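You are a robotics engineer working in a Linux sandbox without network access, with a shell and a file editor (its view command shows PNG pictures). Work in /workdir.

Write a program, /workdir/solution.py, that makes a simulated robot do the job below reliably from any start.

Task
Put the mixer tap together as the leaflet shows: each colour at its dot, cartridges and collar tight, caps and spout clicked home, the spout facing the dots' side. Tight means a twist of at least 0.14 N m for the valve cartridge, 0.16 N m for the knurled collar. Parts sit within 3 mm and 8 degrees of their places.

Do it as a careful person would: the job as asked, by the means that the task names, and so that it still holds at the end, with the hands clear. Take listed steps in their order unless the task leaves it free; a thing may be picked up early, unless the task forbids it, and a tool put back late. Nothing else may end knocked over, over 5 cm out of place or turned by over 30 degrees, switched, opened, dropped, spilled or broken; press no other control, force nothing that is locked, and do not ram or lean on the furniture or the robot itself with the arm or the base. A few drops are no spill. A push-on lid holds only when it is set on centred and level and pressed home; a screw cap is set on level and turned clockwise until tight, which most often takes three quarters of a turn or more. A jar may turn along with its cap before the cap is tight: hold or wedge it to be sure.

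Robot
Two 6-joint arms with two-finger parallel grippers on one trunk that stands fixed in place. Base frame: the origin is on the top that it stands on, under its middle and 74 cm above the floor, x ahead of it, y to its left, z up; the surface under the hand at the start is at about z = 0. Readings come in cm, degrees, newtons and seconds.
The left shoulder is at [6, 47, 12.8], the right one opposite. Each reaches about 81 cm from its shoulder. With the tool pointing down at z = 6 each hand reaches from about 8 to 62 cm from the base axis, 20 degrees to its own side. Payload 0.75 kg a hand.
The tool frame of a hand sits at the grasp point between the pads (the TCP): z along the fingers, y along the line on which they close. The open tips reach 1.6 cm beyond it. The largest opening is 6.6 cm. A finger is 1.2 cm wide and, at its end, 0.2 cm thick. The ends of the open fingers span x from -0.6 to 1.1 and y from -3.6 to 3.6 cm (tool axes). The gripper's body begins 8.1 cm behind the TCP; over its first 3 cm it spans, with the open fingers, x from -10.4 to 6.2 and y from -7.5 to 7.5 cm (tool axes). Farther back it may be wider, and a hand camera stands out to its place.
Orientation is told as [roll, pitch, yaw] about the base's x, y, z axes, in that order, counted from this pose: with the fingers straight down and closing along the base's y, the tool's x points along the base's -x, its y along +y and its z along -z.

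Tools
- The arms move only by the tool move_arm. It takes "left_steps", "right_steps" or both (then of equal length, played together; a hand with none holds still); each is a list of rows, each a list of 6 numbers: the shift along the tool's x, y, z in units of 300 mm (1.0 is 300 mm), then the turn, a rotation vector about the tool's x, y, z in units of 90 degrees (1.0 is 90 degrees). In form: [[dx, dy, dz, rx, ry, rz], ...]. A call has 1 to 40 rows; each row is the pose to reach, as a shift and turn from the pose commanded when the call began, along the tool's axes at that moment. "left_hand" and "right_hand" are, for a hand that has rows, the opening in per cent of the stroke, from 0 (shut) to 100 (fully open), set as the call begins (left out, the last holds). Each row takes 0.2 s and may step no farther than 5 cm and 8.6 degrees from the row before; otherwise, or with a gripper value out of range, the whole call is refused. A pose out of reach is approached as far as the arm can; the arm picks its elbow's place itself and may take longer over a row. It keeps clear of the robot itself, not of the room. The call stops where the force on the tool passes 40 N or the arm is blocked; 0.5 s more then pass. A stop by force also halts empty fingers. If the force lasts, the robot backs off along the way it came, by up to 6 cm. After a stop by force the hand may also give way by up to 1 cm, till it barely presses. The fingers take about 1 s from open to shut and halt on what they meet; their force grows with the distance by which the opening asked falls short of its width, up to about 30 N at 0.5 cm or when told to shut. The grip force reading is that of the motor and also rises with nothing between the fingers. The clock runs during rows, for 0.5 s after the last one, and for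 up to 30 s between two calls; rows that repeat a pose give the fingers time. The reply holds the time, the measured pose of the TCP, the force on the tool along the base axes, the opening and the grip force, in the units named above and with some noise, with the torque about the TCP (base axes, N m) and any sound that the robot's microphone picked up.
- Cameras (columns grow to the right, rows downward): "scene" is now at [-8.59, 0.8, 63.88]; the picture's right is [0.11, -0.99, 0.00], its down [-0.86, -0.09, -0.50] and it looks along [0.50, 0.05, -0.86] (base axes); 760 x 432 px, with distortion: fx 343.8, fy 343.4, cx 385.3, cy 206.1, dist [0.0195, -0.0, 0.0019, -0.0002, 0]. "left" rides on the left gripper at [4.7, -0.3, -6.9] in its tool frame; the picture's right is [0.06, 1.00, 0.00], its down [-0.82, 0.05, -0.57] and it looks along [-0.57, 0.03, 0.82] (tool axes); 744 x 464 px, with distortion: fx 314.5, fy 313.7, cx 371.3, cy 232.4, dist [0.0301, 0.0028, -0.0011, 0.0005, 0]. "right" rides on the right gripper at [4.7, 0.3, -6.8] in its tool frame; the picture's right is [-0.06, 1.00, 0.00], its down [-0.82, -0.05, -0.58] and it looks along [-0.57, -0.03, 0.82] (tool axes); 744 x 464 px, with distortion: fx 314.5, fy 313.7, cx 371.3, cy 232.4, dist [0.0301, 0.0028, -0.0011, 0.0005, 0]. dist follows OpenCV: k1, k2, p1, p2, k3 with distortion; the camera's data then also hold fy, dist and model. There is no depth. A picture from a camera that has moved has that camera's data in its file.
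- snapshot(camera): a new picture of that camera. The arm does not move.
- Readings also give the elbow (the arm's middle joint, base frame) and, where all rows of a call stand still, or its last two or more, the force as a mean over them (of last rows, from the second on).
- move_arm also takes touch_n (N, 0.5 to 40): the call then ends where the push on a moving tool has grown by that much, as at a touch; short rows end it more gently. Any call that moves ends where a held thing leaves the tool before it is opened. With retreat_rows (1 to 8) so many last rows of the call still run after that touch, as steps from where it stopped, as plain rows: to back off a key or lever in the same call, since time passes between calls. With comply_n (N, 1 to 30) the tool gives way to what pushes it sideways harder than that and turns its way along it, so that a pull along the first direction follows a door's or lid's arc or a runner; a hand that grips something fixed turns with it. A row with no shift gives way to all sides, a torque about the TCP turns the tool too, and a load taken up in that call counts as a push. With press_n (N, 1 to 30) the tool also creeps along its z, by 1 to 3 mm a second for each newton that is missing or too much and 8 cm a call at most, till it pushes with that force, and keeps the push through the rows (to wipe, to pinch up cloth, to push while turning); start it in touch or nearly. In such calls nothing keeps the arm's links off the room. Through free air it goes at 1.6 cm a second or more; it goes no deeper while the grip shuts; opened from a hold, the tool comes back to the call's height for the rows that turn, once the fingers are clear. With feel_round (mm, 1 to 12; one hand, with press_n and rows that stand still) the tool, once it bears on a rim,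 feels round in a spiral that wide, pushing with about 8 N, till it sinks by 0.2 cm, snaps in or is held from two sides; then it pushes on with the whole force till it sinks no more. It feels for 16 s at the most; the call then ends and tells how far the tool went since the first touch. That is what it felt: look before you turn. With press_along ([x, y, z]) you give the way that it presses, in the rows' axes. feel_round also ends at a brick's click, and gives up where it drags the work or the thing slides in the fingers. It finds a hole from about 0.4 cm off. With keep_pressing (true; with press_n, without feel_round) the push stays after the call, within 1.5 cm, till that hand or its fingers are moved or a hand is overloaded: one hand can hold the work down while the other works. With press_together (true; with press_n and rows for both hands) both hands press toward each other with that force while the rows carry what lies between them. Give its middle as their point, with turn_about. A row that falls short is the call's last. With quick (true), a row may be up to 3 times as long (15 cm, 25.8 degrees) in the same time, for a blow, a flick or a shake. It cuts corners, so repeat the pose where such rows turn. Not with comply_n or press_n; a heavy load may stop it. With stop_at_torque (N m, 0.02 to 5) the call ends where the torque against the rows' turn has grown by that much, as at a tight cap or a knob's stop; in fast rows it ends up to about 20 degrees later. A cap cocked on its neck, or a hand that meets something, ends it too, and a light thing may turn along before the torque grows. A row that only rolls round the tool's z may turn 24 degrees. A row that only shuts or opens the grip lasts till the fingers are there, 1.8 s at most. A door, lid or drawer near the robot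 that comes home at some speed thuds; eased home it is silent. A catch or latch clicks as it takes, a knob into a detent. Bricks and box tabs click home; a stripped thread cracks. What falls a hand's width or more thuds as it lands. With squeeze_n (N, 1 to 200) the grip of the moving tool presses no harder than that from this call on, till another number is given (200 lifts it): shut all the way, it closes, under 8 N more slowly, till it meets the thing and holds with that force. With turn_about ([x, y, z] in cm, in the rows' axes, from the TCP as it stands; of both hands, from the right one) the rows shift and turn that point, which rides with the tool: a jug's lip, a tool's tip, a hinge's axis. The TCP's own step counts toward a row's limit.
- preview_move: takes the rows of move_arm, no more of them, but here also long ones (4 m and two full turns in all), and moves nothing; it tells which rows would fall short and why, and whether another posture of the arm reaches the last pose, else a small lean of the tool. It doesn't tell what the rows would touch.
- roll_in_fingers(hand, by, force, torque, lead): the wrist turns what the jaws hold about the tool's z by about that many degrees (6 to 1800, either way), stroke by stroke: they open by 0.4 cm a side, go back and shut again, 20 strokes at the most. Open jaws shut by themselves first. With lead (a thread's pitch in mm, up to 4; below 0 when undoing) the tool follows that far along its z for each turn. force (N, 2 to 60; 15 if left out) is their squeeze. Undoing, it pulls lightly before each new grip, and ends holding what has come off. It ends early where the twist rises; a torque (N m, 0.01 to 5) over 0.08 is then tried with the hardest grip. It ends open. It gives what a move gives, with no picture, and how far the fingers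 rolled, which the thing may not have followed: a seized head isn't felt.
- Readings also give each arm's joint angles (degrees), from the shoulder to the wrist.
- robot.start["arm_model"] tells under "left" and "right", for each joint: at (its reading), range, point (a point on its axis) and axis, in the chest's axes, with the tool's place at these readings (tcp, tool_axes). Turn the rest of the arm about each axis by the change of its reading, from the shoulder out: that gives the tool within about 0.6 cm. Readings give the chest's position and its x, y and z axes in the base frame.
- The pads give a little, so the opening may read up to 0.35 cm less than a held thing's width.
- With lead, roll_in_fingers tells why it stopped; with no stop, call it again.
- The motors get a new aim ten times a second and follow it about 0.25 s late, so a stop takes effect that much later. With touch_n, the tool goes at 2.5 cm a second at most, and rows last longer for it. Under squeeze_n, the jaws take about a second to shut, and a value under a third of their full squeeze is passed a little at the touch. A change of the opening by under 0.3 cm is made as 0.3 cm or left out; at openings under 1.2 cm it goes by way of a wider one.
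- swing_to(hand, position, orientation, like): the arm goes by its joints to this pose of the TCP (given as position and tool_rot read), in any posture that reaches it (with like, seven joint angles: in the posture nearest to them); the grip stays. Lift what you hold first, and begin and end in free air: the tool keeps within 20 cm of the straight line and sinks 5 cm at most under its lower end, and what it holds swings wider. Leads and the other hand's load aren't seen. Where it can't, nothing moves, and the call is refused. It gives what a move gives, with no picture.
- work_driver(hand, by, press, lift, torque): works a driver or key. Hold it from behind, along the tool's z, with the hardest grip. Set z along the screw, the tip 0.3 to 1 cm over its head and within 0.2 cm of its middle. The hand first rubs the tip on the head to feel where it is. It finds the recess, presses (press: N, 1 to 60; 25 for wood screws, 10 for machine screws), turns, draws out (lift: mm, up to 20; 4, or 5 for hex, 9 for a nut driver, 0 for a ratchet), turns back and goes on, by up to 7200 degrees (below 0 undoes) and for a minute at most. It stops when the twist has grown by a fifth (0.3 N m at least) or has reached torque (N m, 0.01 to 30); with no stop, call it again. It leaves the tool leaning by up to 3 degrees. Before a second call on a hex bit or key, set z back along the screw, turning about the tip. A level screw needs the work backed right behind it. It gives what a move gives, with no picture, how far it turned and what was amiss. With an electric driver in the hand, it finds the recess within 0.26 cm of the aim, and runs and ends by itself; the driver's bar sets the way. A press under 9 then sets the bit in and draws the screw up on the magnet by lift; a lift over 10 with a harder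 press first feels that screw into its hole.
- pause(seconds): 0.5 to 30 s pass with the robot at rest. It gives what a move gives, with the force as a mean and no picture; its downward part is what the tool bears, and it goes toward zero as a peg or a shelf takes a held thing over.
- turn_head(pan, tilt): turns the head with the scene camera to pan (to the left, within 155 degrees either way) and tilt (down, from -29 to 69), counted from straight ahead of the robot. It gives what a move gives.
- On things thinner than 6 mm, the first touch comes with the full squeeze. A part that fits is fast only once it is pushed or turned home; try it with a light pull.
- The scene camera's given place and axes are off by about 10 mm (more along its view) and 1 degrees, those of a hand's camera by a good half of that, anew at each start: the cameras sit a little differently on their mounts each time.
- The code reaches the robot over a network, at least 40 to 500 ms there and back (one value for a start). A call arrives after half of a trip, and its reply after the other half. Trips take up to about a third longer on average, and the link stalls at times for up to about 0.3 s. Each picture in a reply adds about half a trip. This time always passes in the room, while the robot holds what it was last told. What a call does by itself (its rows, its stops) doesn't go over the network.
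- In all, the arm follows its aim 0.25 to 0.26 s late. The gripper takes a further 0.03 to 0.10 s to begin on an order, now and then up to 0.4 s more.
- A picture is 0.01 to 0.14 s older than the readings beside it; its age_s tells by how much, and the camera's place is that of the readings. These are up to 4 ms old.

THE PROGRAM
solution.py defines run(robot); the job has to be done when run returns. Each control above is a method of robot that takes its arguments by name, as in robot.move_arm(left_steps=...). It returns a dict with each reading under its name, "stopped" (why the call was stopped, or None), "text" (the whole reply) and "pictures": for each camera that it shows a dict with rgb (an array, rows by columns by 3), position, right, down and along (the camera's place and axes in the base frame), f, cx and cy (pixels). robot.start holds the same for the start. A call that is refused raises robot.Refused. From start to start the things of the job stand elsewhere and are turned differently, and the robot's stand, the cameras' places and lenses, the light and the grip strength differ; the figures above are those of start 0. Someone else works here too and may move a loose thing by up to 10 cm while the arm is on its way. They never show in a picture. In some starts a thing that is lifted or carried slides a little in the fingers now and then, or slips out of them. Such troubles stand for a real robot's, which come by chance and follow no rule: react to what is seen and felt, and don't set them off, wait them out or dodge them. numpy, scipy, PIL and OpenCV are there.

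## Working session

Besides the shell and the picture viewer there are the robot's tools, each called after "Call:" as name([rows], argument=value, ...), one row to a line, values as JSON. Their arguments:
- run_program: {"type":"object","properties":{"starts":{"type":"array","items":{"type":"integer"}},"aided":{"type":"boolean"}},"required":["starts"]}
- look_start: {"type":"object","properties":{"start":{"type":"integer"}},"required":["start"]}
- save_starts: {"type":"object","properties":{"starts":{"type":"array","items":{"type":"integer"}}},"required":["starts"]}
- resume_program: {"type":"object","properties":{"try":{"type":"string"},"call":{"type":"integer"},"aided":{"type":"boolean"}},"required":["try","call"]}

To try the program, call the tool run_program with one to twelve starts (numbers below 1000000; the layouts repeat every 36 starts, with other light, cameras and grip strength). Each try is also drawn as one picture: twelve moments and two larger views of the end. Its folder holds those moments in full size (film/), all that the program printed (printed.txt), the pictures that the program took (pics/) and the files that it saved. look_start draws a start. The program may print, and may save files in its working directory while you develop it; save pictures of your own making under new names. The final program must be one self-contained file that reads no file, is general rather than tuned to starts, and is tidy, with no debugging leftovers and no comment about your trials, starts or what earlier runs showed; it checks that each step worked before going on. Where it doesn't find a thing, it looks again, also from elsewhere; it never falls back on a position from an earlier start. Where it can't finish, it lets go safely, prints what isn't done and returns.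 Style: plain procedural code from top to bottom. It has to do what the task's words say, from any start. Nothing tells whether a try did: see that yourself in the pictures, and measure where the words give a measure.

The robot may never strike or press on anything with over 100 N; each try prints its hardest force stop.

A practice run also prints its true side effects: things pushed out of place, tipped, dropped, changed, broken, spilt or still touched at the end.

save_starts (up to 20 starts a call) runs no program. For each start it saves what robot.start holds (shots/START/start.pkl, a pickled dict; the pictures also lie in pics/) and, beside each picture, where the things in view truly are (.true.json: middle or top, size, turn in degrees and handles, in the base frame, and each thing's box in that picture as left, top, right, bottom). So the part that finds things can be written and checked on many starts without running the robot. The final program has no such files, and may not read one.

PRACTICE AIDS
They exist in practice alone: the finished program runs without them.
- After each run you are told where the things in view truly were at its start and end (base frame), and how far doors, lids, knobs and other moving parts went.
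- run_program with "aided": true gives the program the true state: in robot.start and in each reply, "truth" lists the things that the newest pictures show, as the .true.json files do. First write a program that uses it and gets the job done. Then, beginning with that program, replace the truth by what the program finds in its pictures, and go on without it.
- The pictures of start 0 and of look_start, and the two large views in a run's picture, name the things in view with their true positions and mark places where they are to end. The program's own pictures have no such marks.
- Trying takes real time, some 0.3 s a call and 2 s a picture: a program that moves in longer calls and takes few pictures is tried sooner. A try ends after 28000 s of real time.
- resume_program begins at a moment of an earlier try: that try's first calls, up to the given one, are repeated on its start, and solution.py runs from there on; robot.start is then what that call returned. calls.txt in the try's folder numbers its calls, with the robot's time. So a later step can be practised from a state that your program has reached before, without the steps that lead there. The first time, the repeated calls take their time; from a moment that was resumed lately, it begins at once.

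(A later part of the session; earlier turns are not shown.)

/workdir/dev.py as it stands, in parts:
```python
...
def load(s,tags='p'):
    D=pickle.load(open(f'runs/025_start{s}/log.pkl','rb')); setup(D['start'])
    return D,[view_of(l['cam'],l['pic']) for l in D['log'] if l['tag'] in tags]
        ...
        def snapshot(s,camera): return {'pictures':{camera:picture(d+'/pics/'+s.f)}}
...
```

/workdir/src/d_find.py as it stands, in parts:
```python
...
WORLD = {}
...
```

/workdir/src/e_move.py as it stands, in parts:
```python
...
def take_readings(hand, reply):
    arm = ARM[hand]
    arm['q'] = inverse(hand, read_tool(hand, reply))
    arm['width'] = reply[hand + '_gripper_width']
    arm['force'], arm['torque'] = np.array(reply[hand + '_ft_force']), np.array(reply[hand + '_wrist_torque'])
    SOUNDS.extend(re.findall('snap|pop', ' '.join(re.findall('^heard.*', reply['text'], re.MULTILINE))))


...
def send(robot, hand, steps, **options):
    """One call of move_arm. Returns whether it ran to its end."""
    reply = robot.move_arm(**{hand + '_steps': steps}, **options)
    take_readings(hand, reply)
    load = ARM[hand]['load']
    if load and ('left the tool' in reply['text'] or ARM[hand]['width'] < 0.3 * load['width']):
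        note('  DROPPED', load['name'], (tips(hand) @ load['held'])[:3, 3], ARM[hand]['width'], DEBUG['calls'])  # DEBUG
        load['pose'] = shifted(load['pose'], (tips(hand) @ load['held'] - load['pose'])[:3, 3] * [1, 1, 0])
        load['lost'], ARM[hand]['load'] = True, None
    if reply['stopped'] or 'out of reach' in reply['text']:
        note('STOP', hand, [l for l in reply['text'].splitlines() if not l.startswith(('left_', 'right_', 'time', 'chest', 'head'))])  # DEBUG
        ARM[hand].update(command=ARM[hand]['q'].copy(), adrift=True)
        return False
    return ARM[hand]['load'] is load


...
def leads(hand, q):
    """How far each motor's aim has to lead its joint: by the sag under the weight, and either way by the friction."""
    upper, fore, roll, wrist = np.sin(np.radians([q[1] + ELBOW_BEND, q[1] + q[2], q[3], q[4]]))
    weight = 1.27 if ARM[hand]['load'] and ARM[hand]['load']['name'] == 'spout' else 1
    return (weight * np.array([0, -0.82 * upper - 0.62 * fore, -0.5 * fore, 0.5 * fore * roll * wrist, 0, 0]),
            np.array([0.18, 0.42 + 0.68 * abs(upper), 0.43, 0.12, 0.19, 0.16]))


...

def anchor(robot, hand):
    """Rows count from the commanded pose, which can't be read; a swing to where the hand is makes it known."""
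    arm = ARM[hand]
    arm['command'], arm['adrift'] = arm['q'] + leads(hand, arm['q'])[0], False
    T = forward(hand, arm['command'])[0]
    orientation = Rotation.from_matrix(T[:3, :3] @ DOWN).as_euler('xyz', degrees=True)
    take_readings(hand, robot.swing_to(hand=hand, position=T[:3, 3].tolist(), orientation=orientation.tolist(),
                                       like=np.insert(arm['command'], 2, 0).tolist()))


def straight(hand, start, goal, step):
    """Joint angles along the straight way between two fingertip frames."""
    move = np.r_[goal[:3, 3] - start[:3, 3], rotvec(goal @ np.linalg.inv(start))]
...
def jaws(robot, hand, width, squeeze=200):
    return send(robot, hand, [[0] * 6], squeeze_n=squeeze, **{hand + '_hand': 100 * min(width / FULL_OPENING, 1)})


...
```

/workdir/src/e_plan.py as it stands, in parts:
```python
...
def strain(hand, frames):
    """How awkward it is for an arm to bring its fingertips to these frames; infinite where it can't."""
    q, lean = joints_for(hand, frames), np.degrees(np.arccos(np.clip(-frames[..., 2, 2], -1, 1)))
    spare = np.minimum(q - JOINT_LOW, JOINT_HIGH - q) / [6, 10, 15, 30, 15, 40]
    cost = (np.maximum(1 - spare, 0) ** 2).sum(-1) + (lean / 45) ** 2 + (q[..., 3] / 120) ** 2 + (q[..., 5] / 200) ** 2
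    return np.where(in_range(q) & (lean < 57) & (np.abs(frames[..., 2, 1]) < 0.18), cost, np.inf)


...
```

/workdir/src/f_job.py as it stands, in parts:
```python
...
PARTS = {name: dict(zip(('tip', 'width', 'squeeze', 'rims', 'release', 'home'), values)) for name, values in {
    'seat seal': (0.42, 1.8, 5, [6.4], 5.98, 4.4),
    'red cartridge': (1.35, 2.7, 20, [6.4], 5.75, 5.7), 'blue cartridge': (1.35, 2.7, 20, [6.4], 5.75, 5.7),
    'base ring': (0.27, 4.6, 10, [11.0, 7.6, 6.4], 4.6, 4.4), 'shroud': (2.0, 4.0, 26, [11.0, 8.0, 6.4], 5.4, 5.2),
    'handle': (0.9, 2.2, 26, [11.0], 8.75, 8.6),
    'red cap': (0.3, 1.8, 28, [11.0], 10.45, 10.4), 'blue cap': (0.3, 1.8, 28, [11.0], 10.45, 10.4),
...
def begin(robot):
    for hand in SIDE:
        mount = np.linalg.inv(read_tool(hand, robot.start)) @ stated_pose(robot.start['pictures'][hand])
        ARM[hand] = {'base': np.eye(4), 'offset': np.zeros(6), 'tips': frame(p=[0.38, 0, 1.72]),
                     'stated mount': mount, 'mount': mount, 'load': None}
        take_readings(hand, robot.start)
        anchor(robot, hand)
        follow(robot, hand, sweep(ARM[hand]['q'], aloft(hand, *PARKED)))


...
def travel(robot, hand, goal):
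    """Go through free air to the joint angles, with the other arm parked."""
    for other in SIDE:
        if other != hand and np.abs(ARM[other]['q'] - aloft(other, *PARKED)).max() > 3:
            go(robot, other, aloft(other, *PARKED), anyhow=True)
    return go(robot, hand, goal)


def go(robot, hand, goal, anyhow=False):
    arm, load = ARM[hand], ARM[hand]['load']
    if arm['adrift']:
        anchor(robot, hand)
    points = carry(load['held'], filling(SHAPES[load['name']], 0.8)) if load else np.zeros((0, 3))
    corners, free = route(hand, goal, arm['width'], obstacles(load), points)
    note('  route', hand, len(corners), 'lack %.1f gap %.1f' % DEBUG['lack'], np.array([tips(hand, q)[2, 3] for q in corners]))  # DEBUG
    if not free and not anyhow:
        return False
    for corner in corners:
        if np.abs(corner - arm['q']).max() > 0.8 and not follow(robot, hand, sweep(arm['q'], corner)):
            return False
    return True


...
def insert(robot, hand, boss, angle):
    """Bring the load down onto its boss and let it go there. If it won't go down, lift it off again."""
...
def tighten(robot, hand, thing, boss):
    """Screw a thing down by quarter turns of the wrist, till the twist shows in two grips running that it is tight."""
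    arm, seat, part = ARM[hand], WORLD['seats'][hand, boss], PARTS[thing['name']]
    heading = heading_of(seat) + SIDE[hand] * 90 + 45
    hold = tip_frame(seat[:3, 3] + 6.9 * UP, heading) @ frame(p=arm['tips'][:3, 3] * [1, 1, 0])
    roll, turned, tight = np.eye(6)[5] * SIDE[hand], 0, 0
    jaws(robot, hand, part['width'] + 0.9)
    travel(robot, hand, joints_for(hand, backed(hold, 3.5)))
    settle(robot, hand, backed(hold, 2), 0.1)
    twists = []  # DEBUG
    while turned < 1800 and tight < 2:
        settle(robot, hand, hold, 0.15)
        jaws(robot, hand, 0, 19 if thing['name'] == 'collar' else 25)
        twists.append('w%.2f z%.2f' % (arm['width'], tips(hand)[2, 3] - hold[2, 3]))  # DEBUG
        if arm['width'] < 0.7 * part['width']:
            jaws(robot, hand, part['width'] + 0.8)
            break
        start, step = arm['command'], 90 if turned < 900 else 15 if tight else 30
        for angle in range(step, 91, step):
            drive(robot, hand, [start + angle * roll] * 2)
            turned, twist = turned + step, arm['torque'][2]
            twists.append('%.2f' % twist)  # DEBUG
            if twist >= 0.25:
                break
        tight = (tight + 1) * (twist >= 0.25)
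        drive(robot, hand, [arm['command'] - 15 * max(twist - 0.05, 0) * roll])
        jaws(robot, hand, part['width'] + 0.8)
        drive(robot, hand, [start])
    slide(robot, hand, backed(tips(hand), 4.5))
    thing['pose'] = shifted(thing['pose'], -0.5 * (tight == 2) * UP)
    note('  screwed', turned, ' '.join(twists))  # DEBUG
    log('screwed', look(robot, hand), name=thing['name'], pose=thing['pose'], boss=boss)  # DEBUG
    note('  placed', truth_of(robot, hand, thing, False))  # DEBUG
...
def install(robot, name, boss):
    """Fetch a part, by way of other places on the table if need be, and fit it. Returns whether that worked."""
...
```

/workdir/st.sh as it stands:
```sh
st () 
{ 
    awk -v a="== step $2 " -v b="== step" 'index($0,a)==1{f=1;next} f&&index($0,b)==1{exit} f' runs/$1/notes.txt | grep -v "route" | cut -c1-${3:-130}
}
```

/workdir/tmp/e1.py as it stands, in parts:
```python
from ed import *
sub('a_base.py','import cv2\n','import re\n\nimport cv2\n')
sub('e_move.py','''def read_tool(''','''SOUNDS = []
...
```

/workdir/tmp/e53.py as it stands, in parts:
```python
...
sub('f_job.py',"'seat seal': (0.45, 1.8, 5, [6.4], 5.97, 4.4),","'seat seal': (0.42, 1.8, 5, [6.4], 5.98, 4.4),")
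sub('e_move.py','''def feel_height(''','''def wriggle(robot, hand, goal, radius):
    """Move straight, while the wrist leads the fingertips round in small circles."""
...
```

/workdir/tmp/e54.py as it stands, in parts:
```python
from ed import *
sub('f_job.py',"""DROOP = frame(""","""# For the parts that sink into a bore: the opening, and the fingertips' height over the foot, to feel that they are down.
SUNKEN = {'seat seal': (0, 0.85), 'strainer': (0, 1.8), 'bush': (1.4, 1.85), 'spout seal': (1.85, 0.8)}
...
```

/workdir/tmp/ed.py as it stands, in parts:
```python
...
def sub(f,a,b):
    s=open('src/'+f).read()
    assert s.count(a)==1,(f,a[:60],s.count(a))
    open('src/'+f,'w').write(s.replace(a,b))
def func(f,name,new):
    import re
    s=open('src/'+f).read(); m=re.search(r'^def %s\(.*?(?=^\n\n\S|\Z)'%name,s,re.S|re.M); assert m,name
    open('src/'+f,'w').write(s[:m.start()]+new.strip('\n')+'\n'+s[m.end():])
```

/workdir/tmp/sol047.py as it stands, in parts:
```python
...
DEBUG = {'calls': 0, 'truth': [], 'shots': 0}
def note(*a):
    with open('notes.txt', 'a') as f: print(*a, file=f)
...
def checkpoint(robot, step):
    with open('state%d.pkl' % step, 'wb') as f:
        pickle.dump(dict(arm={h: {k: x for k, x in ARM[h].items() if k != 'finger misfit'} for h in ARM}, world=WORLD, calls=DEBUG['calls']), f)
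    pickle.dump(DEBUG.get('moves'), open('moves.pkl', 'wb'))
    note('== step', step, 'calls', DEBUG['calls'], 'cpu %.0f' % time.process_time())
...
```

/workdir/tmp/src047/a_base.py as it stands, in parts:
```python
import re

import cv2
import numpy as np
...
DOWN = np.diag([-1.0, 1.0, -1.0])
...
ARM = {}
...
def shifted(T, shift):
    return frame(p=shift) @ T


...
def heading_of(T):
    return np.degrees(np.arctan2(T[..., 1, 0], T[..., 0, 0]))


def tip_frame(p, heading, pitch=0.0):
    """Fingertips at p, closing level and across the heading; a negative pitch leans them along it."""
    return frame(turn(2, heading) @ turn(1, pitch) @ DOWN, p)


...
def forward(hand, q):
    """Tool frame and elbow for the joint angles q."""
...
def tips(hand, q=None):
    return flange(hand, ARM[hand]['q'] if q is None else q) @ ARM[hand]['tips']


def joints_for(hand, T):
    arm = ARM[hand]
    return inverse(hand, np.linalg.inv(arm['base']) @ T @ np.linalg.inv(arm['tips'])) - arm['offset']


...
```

```bash
cd /workdir; cat > tmp/v2.py <<'EOF'
import pickle,sys,glob,numpy as np
np.set_printoptions(precision=2,suppress=True,linewidth=200)
for d in sorted(glob.glob('runs/'+sys.argv[1]+'*')):
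    M=pickle.load(open(d+'/moves.pkl','rb'))
    for hand in ('left','right'):
        m=[x for x in M if x[0]==hand]
        E=np.array([x[4]-x[2] for x in m]); c=np.array([x[7] for x in m])
        n=max(len(m)//6,1)
        print(d[5:],hand,len(m))
        if len(sys.argv)>2:
            for k in range(0,len(m),n): print('   ',c[k],np.median(E[k:k+n],0),np.percentile(np.abs(E[k:k+n]),90,0))
        else: print('   q2 err by sixth',np.array([np.median(E[k:k+n,1]) for k in range(0,len(m),n)]), 'q3',np.array([np.median(E[k:k+n,2]) for k in range(0,len(m),n)]))
EOF
python3 tmp/v2.py 052_start25 1; python3 - <<'EOF'
import pickle,numpy as np
np.set_printoptions(precision=2,suppress=True,linewidth=200)
M=pickle.load(open('runs/052_start25/moves.pkl','rb'))
for x in M:
    if 1150<x[7]<1200: print(x[7],x[0],x[2]-x[1],x[3].astype(int),x[4]-x[2],x[5])
print(x[2])
EOF
```

```text
052_start25 left 461
    2 [-0.01  0.01 -0.03 -0.01 -0.04 -0.04] [0.19 0.45 0.52 0.17 0.35 0.29]
    215 [ 0.01  0.04 -0.06 -0.05 -0.05  0.01] [0.19 0.37 0.43 0.21 0.31 0.3 ]
    550 [ 0.01  0.13 -0.13 -0.05 -0.   -0.02] [0.12 0.39 0.41 0.17 0.31 0.17]
    764 [ 0.    0.17 -0.37 -0.01  0.14 -0.01] [0.11 0.51 1.26 0.16 0.58 0.24]
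    939 [ 0.    0.24 -0.36 -0.    0.03 -0.03] [0.22 0.42 0.81 0.18 0.42 0.32]
    1134 [ 0.01  0.25 -0.74 -0.04  0.3  -0.03] [0.28 0.71 1.26 0.14 0.6  0.31]
    1431 [ 0.03  0.54 -0.48  0.17  0.3   0.32] [0.33 1.44 1.81 0.3  0.64 0.56]
052_start25 right 338
    4 [-0.01 -0.06 -0.    0.    0.03 -0.03] [0.22 0.32 0.5  0.15 0.43 0.27]
    393 [-0.   -0.01  0.   -0.02  0.1  -0.03] [0.08 0.21 0.32 0.12 0.29 0.29]
    617 [ 0.02 -0.01 -0.   -0.03  0.05  0.01] [0.17 0.3  0.31 0.14 0.32 0.35]
    805 [-0.04 -0.06 -0.06 -0.01  0.21 -0.02] [0.23 0.48 0.46 0.19 0.48 0.28]
    1050 [-0.02 -0.05 -0.08 -0.    0.08 -0.02] [0.27 0.32 0.42 0.16 0.32 0.32]
    1311 [ 0.   -0.02 -0.17 -0.03  0.1  -0.02] [0.11 0.29 0.58 0.2  0.37 0.21]
    1477 [-0.01  0.13 -0.49  0.02  0.41  0.  ] [0.02 0.37 0.69 0.06 0.54 0.06]
1151 left [ 0.    0.    0.31  0.    0.   -0.14] [ 0  0  1  0  0 -1] [-0.02  0.01 -0.55  0.    0.22 -0.28] 1
1152 left [ 0.    0.    0.52  0.   -0.21  0.28] [ 0  0  1  0 -1  1] [ 0.04 -0.01 -0.6  -0.03  0.2   0.06] 1
1153 left [ 0.    0.    0.62  0.   -0.22  0.  ] [ 0  0  1  0 -1  0] [-0.03  0.03 -0.9   0.    0.47 -0.03] 1
1155 left [ 0.    0.    2.25  0.1  -1.96  0.  ] [0 0 1 1 1 0] [ 0.    0.01 -0.4  -0.07  0.19  0.01] 49
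1156 left [ 0.    0.    0.42  0.   -0.18  0.  ] [ 0  0  1  0 -1  0] [-0.01 -0.03 -0.06  0.03 -0.06 -0.02] 1
1157 left [ 0.    0.   -7.91  0.    7.94  0.  ] [ 0  0 -1  0  1  0] [ 0.04 -0.03 -0.97 -0.08  0.37  0.01] 7
1160 left [  0.44  -0.61   1.13   0.    -0.51 -79.51] [ 1 -1  1  0 -1 -1] [ 0.02  0.3  -0.63 -0.08  0.16  0.02] 14
1163 left [-20.71 -65.44  94.84   0.19 -28.77  58.89] [-1 -1  1  1 -1  1] [ 0.69 -0.09  0.27  0.07 -0.42  0.49] 16
1164 left [-0.75  3.87  4.04 -0.1  -7.68 -0.48] [-1  1  1 -1 -1 -1] [ 0.38  0.24 -0.02  0.1  -0.25  0.12] 2
1166 left [-0.66  3.24  3.52  0.   -6.83 -0.4 ] [-1  1  1  0 -1 -1] [-0.19  0.71 -0.37 -0.04 -0.09 -0.63] 6
1168 left [ 0.    1.76  1.81  0.36 -3.89  0.53] [ 0  1  1  1 -1  1] [-0.22  0.56 -0.2   0.08 -0.08 -0.33] 3
1169 left [ 0.36  0.73  0.81 -0.29 -1.81  0.34] [ 1  1  1 -1 -1  1] [-0.02  0.56 -0.43  0.01  0.13 -0.  ] 2
1172 left [ 0.   -5.08 -2.79  0.09  7.87  0.  ] [ 0 -1 -1  1  1  0] [ 0.14  0.4  -0.19 -0.05 -0.29 -0.08] 6
1173 left [ 0.09 -6.75 -6.6   0.   13.35  0.  ] [ 1 -1 -1  0  1  0] [ 0.63  0.13 -0.11 -0.06 -0.23  0.5 ] 3
1174 left [-19.18  22.63 -42.72   0.46  20.05   0.84] [-1  1 -1  1  1  1] [-0.25  0.03 -0.32 -0.03  0.16 -0.1 ] 8
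1175 left [ 39.14  42.69 -46.95  -0.09   4.76  19.4 ] [ 1  1 -1 -1  1  1] [ 0.05  2.03 -2.72 -0.02  1.09 -0.1 ] 8
1176 left [ 0.   -2.03  2.72  0.   -1.09  0.1 ] [ 0 -1  1  0 -1  1] [ 0.05  1.13 -1.44 -0.06  0.53 -0.05] 1
1177 left [ 0.   -1.13  1.83 -0.19 -0.92  0.  ] [ 0 -1  1 -1 -1  0] [-0.05  0.71 -1.04 -0.06  0.41 -0.05] 1
1179 left [ 0.   -0.91  3.19  0.27 -2.53  0.13] [ 0 -1  1  1 -1  1] [ 0.05  0.7  -1.44 -0.04  0.67 -0.07] 2
1180 left [ 0.   -0.7   1.44  0.   -0.67  0.  ] [ 0 -1  1  0 -1  0] [-0.07  0.59 -1.31  0.07  0.53 -0.07] 1
1181 left [ 0.   -0.59  1.31  0.   -0.53  0.13] [ 0 -1  1  0 -1  1] [ 0.02  0.69 -1.2  -0.04  0.55 -0.11] 1
1182 left [ 0.   -0.69  1.2   0.   -0.55  0.11] [ 0 -1  1  0 -1  1] [ 0.01  0.61 -0.87 -0.06  0.1  -0.1 ] 1
1183 left [ 0.   -0.61  0.87  0.   -0.1   0.1 ] [ 0 -1  1  0 -1  1] [-0.01  0.62 -1.26  0.06  0.67 -0.12] 1
1185 left [ 0.   -0.49  2.7   0.13 -2.15  0.09] [ 0 -1  1 -1  1  1] [-0.03  0.26 -0.76 -0.03  0.41  0.07] 38
1186 left [ 0.   -0.3   0.76  0.   -0.46  0.  ] [ 0 -1  1  0 -1  0] [ 0.02  0.27 -0.76 -0.06  0.3   0.02] 1
1187 left [0.   0.   0.27 0.   0.15 0.  ] [0 0 1 0 1 0] [-0.02  0.   -0.72 -0.01  0.61 -0.02] 1
1188 left [ 0.   -0.27  1.21  0.   -1.06  0.  ] [ 0 -1  1  0 -1  0] [ 0.03  0.25 -0.47  0.01  0.04  0.03] 2
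1189 left [ 0.    0.    0.14  0.   -0.15  0.  ] [ 0  0  1  0 -1  0] [-0.01 -0.03 -0.59  0.01  0.32 -0.01] 1
1190 left [ 0.    0.    0.65  0.   -0.37  0.  ] [ 0  0  1  0 -1  0] [ 0.03 -0.   -0.74 -0.15  0.3   0.03] 2
1191 left [ 0.    0.27  0.25  0.    0.15 -0.1 ] [ 0  1  1  0  1 -1] [ 0.01  0.41 -0.38 -0.01  0.34 -0.2 ] 2
1192 left [ 0.   -0.41  0.38  0.   -0.34  0.2 ] [ 0 -1  1  0 -1  1] [ 0.03  0.49 -1.27 -0.08  0.86  0.14] 1
1196 left [ 0.    0.37 -6.41  0.    6.05  0.  ] [ 0  1 -1  0  1  0] [ 0.03  0.95 -2.06 -0.06  0.92 -0.  ] 5
1199 left [ 0.2  -4.25  9.7   0.19 -4.83  0.26] [ 1 -1  1  1 -1  1] [-0.    0.53 -1.16 -0.07  0.39 -0.03] 2
[ 64.26  32.29  37.96   0.68 110.19  64.15]
```

```bash
cd /workdir; . ./st.sh; st 052_start22 2 120 | grep -v locate; python3 tmp/v2.py 052
```

```text
red cartridge red left [33.77 27.47] cost 16.8 head -132 pitch 20 w 2.7 ('relay', array([39.6 , 13.1 ,  1.35]))
  at [ 0.    0.06 -0.  ]
  shut 2.6
  in hand [0. 0. 0.] 0.82 w 2.6 [39.8, 15.6, 4.6] tilt 87 yaw -92.0
red cartridge red left [39.6 13.1] cost 6.9 head -90 pitch -50 w 2.7 ('relay', array([25.2, 35.2,  0. ]))
  at [0.12 0.01 0.01]
  shut 2.6
  in hand [0. 0. 0.] 0.91 w 2.6 [25.6, 34.8, 6.1] tilt 0 yaw -44.0
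red cartridge red left [25.2 35.2] cost 0.0 head -30 pitch 0 w 2.7 
  at [ 0.03  0.02 -0.01]
  shut 2.6
  in hand [0. 0. 0.] 1.07 w 2.6 [29.4, 15.5, 10.7] tilt 0 yaw -59.0
  down 5.85 [0. 0.] [-0.01  0.05  0.02] [-0.05  0.07 -0.01] [ 1.1 -2.2 -1.2] -0.01
  down [-0.02 -0.    0.05] [-2.   1.3 -2.7] 0.05
  last [29.5, 15.6, 8.7] tilt 2 yaw -59.0
  placed [29.5, 15.5, 8.6] tilt 0 yaw -58.0
STOP left ["left joints allow a turn about the tool's z of: [120.0, -230.0]", 'stopped in row 1 (left hand): the held th
  screwed 1500 w2.57 z0.11 0.05 w2.57 z0.06 0.07 w2.55 z0.07 0.05 w2.55 z0.00 0.07 w2.55 z0.11 0.04 w2.55 z0.00 0.07 w2.
  placed [29.5, 15.5, 8.1] tilt 0 yaw -116.0
052_start21 left 542
   q2 err by sixth [-0.05 -0.03 -0.01  0.03  0.01 -0.01 -0.13] q3 [ 0.03  0.02 -0.02 -0.13 -0.16 -0.14 -0.09]
052_start21 right 37
   q2 err by sixth [-0.19 -0.14  0.01  0.2  -0.02  0.35 -0.33] q3 [ 0.22  0.05  0.03 -0.06 -0.02 -0.63  0.39]
052_start22 left 457
   q2 err by sixth [-0.01 -0.05 -0.01 -0.01 -0.03 -0.05 -0.37] q3 [-0.12 -0.06  0.03  0.04  0.01  0.03 -0.05]
052_start22 right 164
   q2 err by sixth [ 0.01 -0.03 -0.02 -0.   -0.05 -0.02 -0.31] q3 [-0.21 -0.18 -0.25 -0.2  -0.21 -0.42  0.05]
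052_start25 left 461
   q2 err by sixth [0.01 0.04 0.13 0.17 0.24 0.25 0.54] q3 [-0.03 -0.06 -0.13 -0.37 -0.36 -0.74 -0.48]
052_start25 right 338
   q2 err by sixth [-0.06 -0.01 -0.01 -0.06 -0.05 -0.02  0.13] q3 [-0.    0.   -0.   -0.06 -0.08 -0.17 -0.49]
052_start29 left 342
   q2 err by sixth [-0.01 -0.   -0.   -0.02 -0.03 -0.04] q3 [-0.04 -0.04 -0.01 -0.01  0.09  0.12]
052_start29 right 285
   q2 err by sixth [-0.02  0.   -0.05 -0.03 -0.02 -0.03 -0.43] q3 [-0.    0.15  0.15  0.16  0.01 -0.01 -0.14]
052_start31 left 266
   q2 err by sixth [-0.04  0.03  0.02 -0.04 -0.04 -0.07 -0.05] q3 [-0.06 -0.1  -0.09  0.01 -0.1   0.   -0.07]
052_start31 right 345
   q2 err by sixth [-0.01  0.    0.04  0.07  0.15  0.03  0.25] q3 [ 0.01  0.01 -0.05 -0.16 -0.33 -0.23 -0.36]
052_start4 left 423
   q2 err by sixth [-0.05 -0.06 -0.01 -0.    0.01 -0.05 -0.15] q3 [-0.05 -0.03  0.03  0.04  0.1   0.23  0.27]
052_start4 right 54
   q2 err by sixth [ 0.03  0.04  0.02 -0.11 -0.02  0.03] q3 [0.02 0.07 0.44 0.48 0.34 0.41]
```

```bash
cd /workdir; . ./st.sh; st 052_start22 2 900 | grep screwed;  st 052_start4 2 900 | grep screwed; st 052_start25 3 900 | grep screwed
```

```text
  screwed 1500 w2.57 z0.11 0.05 w2.57 z0.06 0.07 w2.55 z0.07 0.05 w2.55 z0.00 0.07 w2.55 z0.11 0.04 w2.55 z0.00 0.07 w2.55 z0.04 0.09 w2.57 z0.05 0.03 w2.57 z0.04 0.03 w2.57 z-0.10 0.04 w2.57 z0.05 0.07 0.00 0.06 w2.57 z0.06 0.11 0.06 0.06 w2.57 z-0.02 0.05 0.31 w2.57 z0.02 0.24 0.19 0.15 0.02 -0.11 -0.09 w2.55 z0.41 0.24 0.12 0.22 w2.55 z0.54 0.20 0.13 0.33 w2.55 z0.48 0.13 0.19 0.17 0.16 0.21 0.32
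  screwed 1245 w2.59 z0.22 0.07 w2.59 z0.01 -0.01 w2.59 z0.05 -0.02 w2.59 z0.09 0.08 w2.59 z0.05 0.03 w2.59 z0.02 0.12 w2.57 z0.05 0.08 w2.57 z-0.01 0.07 w2.58 z0.03 0.08 w2.58 z0.05 0.02 w2.58 z0.02 0.08 0.07 0.01 w2.57 z0.04 0.08 0.07 0.19 w2.57 z0.06 0.20 0.13 0.05 w2.57 z0.18 0.16 0.27 w2.58 z0.33 0.30
  screwed 1305 w2.58 z0.01 0.03 w2.58 z-0.02 0.01 w2.58 z0.03 0.05 w2.58 z0.05 0.02 w2.58 z0.05 0.06 w2.58 z0.06 0.07 w2.58 z-0.03 0.03 w2.58 z0.03 0.02 w2.58 z0.00 0.00 w2.58 z0.07 0.03 w2.58 z0.06 0.03 0.02 0.07 w2.58 z0.07 0.05 0.03 0.03 w2.58 z0.06 0.04 0.24 0.24 w2.56 z-0.07 0.15 0.23 0.01 w2.58 z-0.03 0.32 w2.56 z0.07 0.27
```

```bash
cd /workdir; cat > tmp/v3.py <<'EOF'
import glob,re,numpy as np,sys
early=[];rows=[]
for f in sorted(glob.glob('runs/04[0-9]*/notes.txt')+glob.glob('runs/05*/notes.txt')):
    for l in open(f):
        if l.startswith('  screwed') and 'w0.' not in l:
            G=[[float(x) for x in g.split()[2:]] for g in l.split(' w')[1:]]; w=float(l.split(' w')[1].split()[0]); n=int(l.split()[1])
            early.append(max(max(g) for g in G[:10]))
            hits=''.join('T' if g[-1]>=.25 else 't' if max(g)>=.18 else '.' for g in G[10:])
            rows.append(('collar' if w>4 else 'cart',hits,n,max(max(g) for g in G)))
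print(len(rows),np.sort(early)[-8:])
import collections
for k in ('cart','collar'):
    print(k,collections.Counter(r[1] for r in rows if r[0]==k).most_common(), np.percentile([r[3] for r in rows if r[0]==k],[0,10,50,90,100]))
EOF
python3 tmp/v3.py
```

```text
111 [0.11 0.11 0.11 0.11 0.11 0.11 0.12 0.12]
cart [('..TT', 47), ('.TT', 14), ('..tTT', 7), ('...TT', 4), ('.tTT', 3), ('..TttTT', 1), ('..ttTT', 1), ('.ttTT', 1)] [0.26 0.27 0.32 0.37 0.43]
collar [('..TT', 22), ('.TT', 4), ('...TT', 3), ('..tTT', 2), ('....TT', 1), ('......TT', 1)] [0.26  0.35  0.42  0.526 0.54 ]
```

```bash
cd /workdir; cat > tmp/e55.py <<'EOF'
from ed import *
func('e_move.py','anchor','''
def anchor(robot, hand):
    """Rows count from the commanded pose, which can't be read and drifts; a swing to where the hand is makes it known."""
    aim = ARM[hand]['q'] + leads(hand, ARM[hand]['q'])[0]
    T = forward(hand, aim)[0]
    orientation = Rotation.from_matrix(T[:3, :3] @ DOWN).as_euler('xyz', degrees=True)
    with suppress(robot.Refused):
        take_readings(hand, robot.swing_to(hand=hand, position=T[:3, 3].tolist(), orientation=orientation.tolist(),
                                           like=np.insert(aim, 2, 0).tolist()))
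        ARM[hand]['command'] = aim
    if ARM[hand]['command'] is not aim: note('  ANCHOR REFUSED', hand, aim)  # DEBUG
''')
sub('a_base.py',"import re\n","import re\nfrom contextlib import suppress\n")
sub('e_move.py',"ARM[hand].update(command=ARM[hand]['q'].copy(), adrift=True)","ARM[hand]['command'] = ARM[hand]['q']")
sub('f_job.py',"""    if arm['adrift']:
        anchor(robot, hand)
""","""    anchor(robot, hand)
""")
sub('f_job.py',"""        take_readings(hand, robot.start)
""","""        take_readings(hand, robot.start)
        ARM[hand]['command'] = ARM[hand]['q']
""")
sub('f_job.py',"tight = (tight + 1) * (twist >= 0.25)","tight += twist >= 0.25")
sub('f_job.py',"while turned < 1800 and tight < 2","while turned < 2000 and tight < 2")
sub('f_job.py',"till the twist shows in two grips running that it is tight","till the twist has shown in two grips that it is tight")
EOF
PYTHONPATH=tmp python3 tmp/e55.py
cat > exp/drops.py <<'EOF'

def work(robot, first):
    rng = np.random.default_rng(int(abs(WORLD['tap'][0, 3]) * 1e4))
    real_insert, left = insert, [0]
    def spoil(robot, hand, boss, angle):
        if left[0] == 0: return real_insert(robot, hand, boss, angle)
        left[0] -= 1; load = ARM[hand]['load']
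        here = tips(hand)[:3, 3]; seat = WORLD['seats'][hand, boss][:3, 3]
        p = here + (seat - here) * rng.uniform(0, .45); p[2] = rng.uniform(8, 14)
        T = tip_frame(p, heading_of(tips(hand)) + 180, rng.uniform(-40, 0))
        if np.isfinite(strain(hand, T)): travel(robot, hand, joints_for(hand, T))
        jaws(robot, hand, 5.2); robot.pause(seconds=1.5); robot.snapshot(camera='scene')
        load['pose'] = shifted(load['pose'], (tips(hand) @ load['held'] - load['pose'])[:3, 3] * [1, 1, 0]); load['lost'], ARM[hand]['load'] = True, None
        note('  TEST DROP at', p, [(t['centre'], t['tilt']) for t in DEBUG['truth'] if 'shroud' in t['name']])
        return False
    globals()['insert'] = spoil
    for step, (name, boss) in enumerate([('shroud', 'red'), ('shroud', 'blue')]):
        left[0] = 3
        if not install(robot, name, boss): print('Not done', name, boss)
        checkpoint(robot, step + 1)
PARTS['shroud']['release'] = 4.6; PARTS['shroud']['home'] = 4.4
EOF
sh build.sh exp/drops.py
```

```text
(no output)
```

Call:
run_program(starts=[22,29,9,14], aided=true)

```text
start 22: the program ran to its end; ended at 1054 s after 445 calls; force stops 1, the hardest at 50 N; side effects: none; picture: runs/054_start22/film.png
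truly, at the start (base frame, cm): seat seal middle [20.4, -0.6, 0.4], turned 33.0 degrees; base ring middle [17.5, 30.5, 0.4], turned -70.0 degrees; valve shroud middle [16.8, 14.8, 1.7], turned 87.0 degrees; cross handle middle [7.1, 8.8, 0.8], turned -3.0 degrees; seat seal middle [37.2, 20.5, 0.4], turned -94.0 degrees; base ring middle [55.6, -9.7, 0.4], turned 113.0 degrees; valve shroud middle [16.1, -10.4, 1.7], turned -85.0 degrees; cross handle middle [15.4, -18.3, 0.8], turned -68.0 degrees; flow strainer middle [14.3, 1.9, 0.4], turned 21.0 degrees; spout bush middle [32.4, -24.3, 0.7], turned -116.0 degrees; spout seal middle [24.7, 53.1, 0.4], turned 98.0 degrees; valve cartridge middle [36.0, 29.4, 1.4], turned -145.0 degrees; index cap middle [26.6, -17.4, 0.6], turned -4.0 degrees; valve cartridge middle [35.7, 40.3, 1.4], turned 105.0 degrees; index cap middle [7.8, 31.3, 0.6], turned 33.0 degrees; knurled collar middle [25.3, 25.6, 0.9], turned 69.0 degrees
truly, at the end (base frame, cm): seat seal middle [20.7, 0.2, 0.4], turned 26.0 degrees; base ring middle [17.5, 30.5, 0.4], turned -70.0 degrees; valve shroud middle [10.2, 25.8, 2.0], turned -54.0 degrees; cross handle middle [7.1, 8.8, 0.8], turned -3.0 degrees; seat seal middle [37.2, 20.5, 0.4], turned -94.0 degrees; base ring middle [55.6, -9.7, 0.4], turned 113.0 degrees; valve shroud middle [29.6, 0.6, 6.1], turned -163.0 degrees; cross handle middle [15.4, -18.3, 0.8], turned -68.0 degrees; flow strainer middle [14.3, 1.9, 0.4], turned 21.0 degrees; spout bush middle [32.4, -24.3, 0.7], turned -116.0 degrees; spout seal middle [24.7, 53.1, 0.4], turned 98.0 degrees; valve cartridge middle [36.0, 29.4, 1.4], turned -145.0 degrees; index cap middle [26.6, -17.4, 0.6], turned -4.0 degrees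; valve cartridge middle [35.7, 40.3, 1.4], turned 105.0 degrees; index cap middle [6.3, 33.8, 0.6], turned 35.0 degrees; knurled collar middle [25.3, 25.6, 0.9], turned 69.0 degrees
Not done shroud red

start 29: the program ran to its end; ended at 516 s after 252 calls; force stops 0; side effects: none; picture: runs/054_start29/film.png
truly, at the start (base frame, cm): seat seal middle [17.4, 10.2, 0.4], turned -82.0 degrees; base ring middle [11.0, 29.9, 0.4], turned -163.0 degrees; valve shroud middle [47.1, -3.3, 1.7], turned -42.0 degrees; cross handle middle [28.6, 25.4, 0.8], turned -51.0 degrees; seat seal middle [23.3, -6.2, 0.4], turned 68.0 degrees; base ring middle [24.7, 1.2, 0.4], turned -108.0 degrees; valve shroud middle [52.3, -26.4, 1.7], turned 167.0 degrees; cross handle middle [30.3, -23.2, 0.8], turned -69.0 degrees; flow strainer middle [20.4, 24.3, 0.4], turned 136.0 degrees; spout bush middle [44.2, -10.5, 0.7], turned -149.0 degrees; spout seal middle [43.8, 9.4, 0.4], turned -173.0 degrees; valve cartridge middle [49.5, 19.4, 1.4], turned -19.0 degrees; index cap middle [26.9, -16.4, 0.6], turned -2.0 degrees; valve cartridge middle [48.4, 34.6, 1.4], turned -112.0 degrees; index cap middle [24.3, 14.6, 0.6], turned -174.0 degrees; knurled collar middle [29.9, 34.5, 0.9], turned -151.0 degrees
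truly, at the end (base frame, cm): seat seal middle [17.4, 10.2, 0.4], turned -82.0 degrees; base ring middle [11.0, 29.9, 0.4], turned -163.0 degrees; valve shroud middle [49.5, 22.7, 1.7], turned 138.0 degrees; cross handle middle [28.6, 25.4, 0.8], turned -51.0 degrees; seat seal middle [23.3, -6.2, 0.4], turned 68.0 degrees; base ring middle [24.7, 1.2, 0.4], turned -108.0 degrees; valve shroud middle [68.9, -20.2, 1.7], turned 176.0 degrees; cross handle middle [30.3, -23.2, 0.8], turned -69.0 degrees; flow strainer middle [20.4, 24.3, 0.4], turned 136.0 degrees; spout bush middle [44.2, -10.5, 0.7], turned -149.0 degrees; spout seal middle [43.8, 9.4, 0.4], turned -173.0 degrees; valve cartridge middle [48.4, 15.4, 1.4], turned 132.0 degrees; index cap middle [26.9, -16.4, 0.6], turned -2.0 degrees; valve cartridge middle [48.4, 34.6, 1.4], turned -112.0 degrees; index cap middle [24.3, 14.6, 0.6], turned -174.0 degrees; knurled collar middle [29.9, 34.5, 0.9], turned -151.0 degrees
Not done shroud red
Not done shroud blue

start 9: the program ran to its end; ended at 1158 s after 580 calls; force stops 0; side effects: none; picture: runs/054_start9/film.png
truly, at the start (base frame, cm): seat seal middle [29.3, 44.8, 0.4], turned 54.0 degrees; base ring middle [6.8, 12.9, 0.4], turned 96.0 degrees; valve shroud middle [24.2, 25.2, 1.7], turned -104.0 degrees; cross handle middle [37.2, 21.6, 0.8], turned -60.0 degrees; seat seal middle [25.1, -18.8, 0.4], turned -74.0 degrees; base ring middle [44.7, -10.5, 0.4], turned -144.0 degrees; valve shroud middle [23.1, -1.2, 1.7], turned -109.0 degrees; cross handle middle [23.2, -11.5, 0.8], turned 65.0 degrees; flow strainer middle [39.8, 28.5, 0.4], turned 98.0 degrees; spout bush middle [52.3, -21.6, 0.7],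 turned -45.0 degrees; spout seal middle [24.6, 17.2, 0.4], turned -100.0 degrees; valve cartridge middle [43.6, 12.3, 1.4], turned -48.0 degrees; index cap middle [11.6, -12.5, 0.6], turned 91.0 degrees; valve cartridge middle [53.3, 30.4, 1.4], turned 97.0 degrees; index cap middle [20.5, 15.3, 0.6], turned -92.0 degrees; knurled collar middle [28.1, 36.5, 0.9], turned -55.0 degrees
truly, at the end (base frame, cm): seat seal middle [29.3, 44.8, 0.4], turned 54.0 degrees; base ring middle [6.8, 12.9, 0.4], turned 96.0 degrees; valve shroud middle [36.7, 40.0, 2.0], turned -125.0 degrees; cross handle middle [37.4, 21.6, 0.8], turned -59.0 degrees; seat seal middle [25.1, -18.8, 0.4], turned -74.0 degrees; base ring middle [44.7, -10.5, 0.4], turned -144.0 degrees; valve shroud middle [34.5, -4.5, 6.1], turned 179.0 degrees; cross handle middle [23.2, -11.5, 0.8], turned 65.0 degrees; flow strainer middle [39.8, 28.5, 0.4], turned 98.0 degrees; spout bush middle [52.3, -21.6, 0.7], turned -45.0 degrees; spout seal middle [24.6, 17.2, 0.4], turned -100.0 degrees; valve cartridge middle [43.6, 12.3, 1.4], turned -48.0 degrees; index cap middle [11.6, -12.5, 0.6], turned 91.0 degrees; valve cartridge middle [53.3, 30.4, 1.4], turned 97.0 degrees; index cap middle [12.2, 12.5, 0.6], turned -138.0 degrees; knurled collar middle [28.1, 36.5, 0.9], turned -55.0 degrees
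Not done shroud red

start 14: the program ran to its end; ended at 765 s after 364 calls; force stops 0; side effects: none; picture: runs/054_start14/film.png
truly, at the start (base frame, cm): seat seal middle [18.7, 19.5, 0.4], turned 24.0 degrees; base ring middle [-1.1, 22.7, 0.4], turned 176.0 degrees; valve shroud middle [33.8, -6.6, 1.7], turned 60.0 degrees; cross handle middle [11.8, 10.0, 0.8], turned -68.0 degrees; seat seal middle [36.0, -0.2, 0.4], turned -54.0 degrees; base ring middle [21.4, -29.9, 0.4], turned 150.0 degrees; valve shroud middle [13.0, -28.8, 1.7], turned 35.0 degrees; cross handle middle [21.8, -19.2, 0.8], turned -173.0 degrees; flow strainer middle [17.4, 42.4, 0.4], turned 79.0 degrees; spout bush middle [6.7, -4.7, 0.7], turned -101.0 degrees; spout seal middle [28.6, 20.8, 0.4], turned 166.0 degrees; valve cartridge middle [39.3, 15.8, 1.4], turned -20.0 degrees; index cap middle [14.6, -35.3, 0.6], turned 59.0 degrees; valve cartridge middle [24.1, 26.6, 1.4], turned 12.0 degrees; index cap middle [4.3, 12.0, 0.6], turned -78.0 degrees; knurled collar middle [43.8, 28.2, 0.9], turned 69.0 degrees
truly, at the end (base frame, cm): seat seal middle [18.7, 19.5, 0.4], turned 24.0 degrees; base ring middle [-1.1, 22.7, 0.4], turned 176.0 degrees; valve shroud middle [40.9, -20.7, 1.7], turned -5.0 degrees; cross handle middle [11.8, 10.0, 0.8], turned -68.0 degrees; seat seal middle [36.0, -0.2, 0.4], turned -54.0 degrees; base ring middle [30.1, -31.1, 0.4], turned 138.0 degrees; valve shroud middle [24.5, -9.4, 6.1], turned -96.0 degrees; cross handle middle [21.8, -19.2, 0.8], turned -173.0 degrees; flow strainer middle [17.4, 42.4, 0.4], turned 79.0 degrees; spout bush middle [6.7, -4.7, 0.7], turned -101.0 degrees; spout seal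 middle [28.6, 20.8, 0.4], turned 166.0 degrees; valve cartridge middle [39.3, 15.8, 1.4], turned -20.0 degrees; index cap middle [14.6, -35.3, 0.6], turned 59.0 degrees; valve cartridge middle [24.1, 26.6, 1.4], turned 12.0 degrees; index cap middle [4.3, 12.0, 0.6], turned -78.0 degrees; knurled collar middle [43.8, 28.2, 0.9], turned 69.0 degrees
Not done shroud red
```

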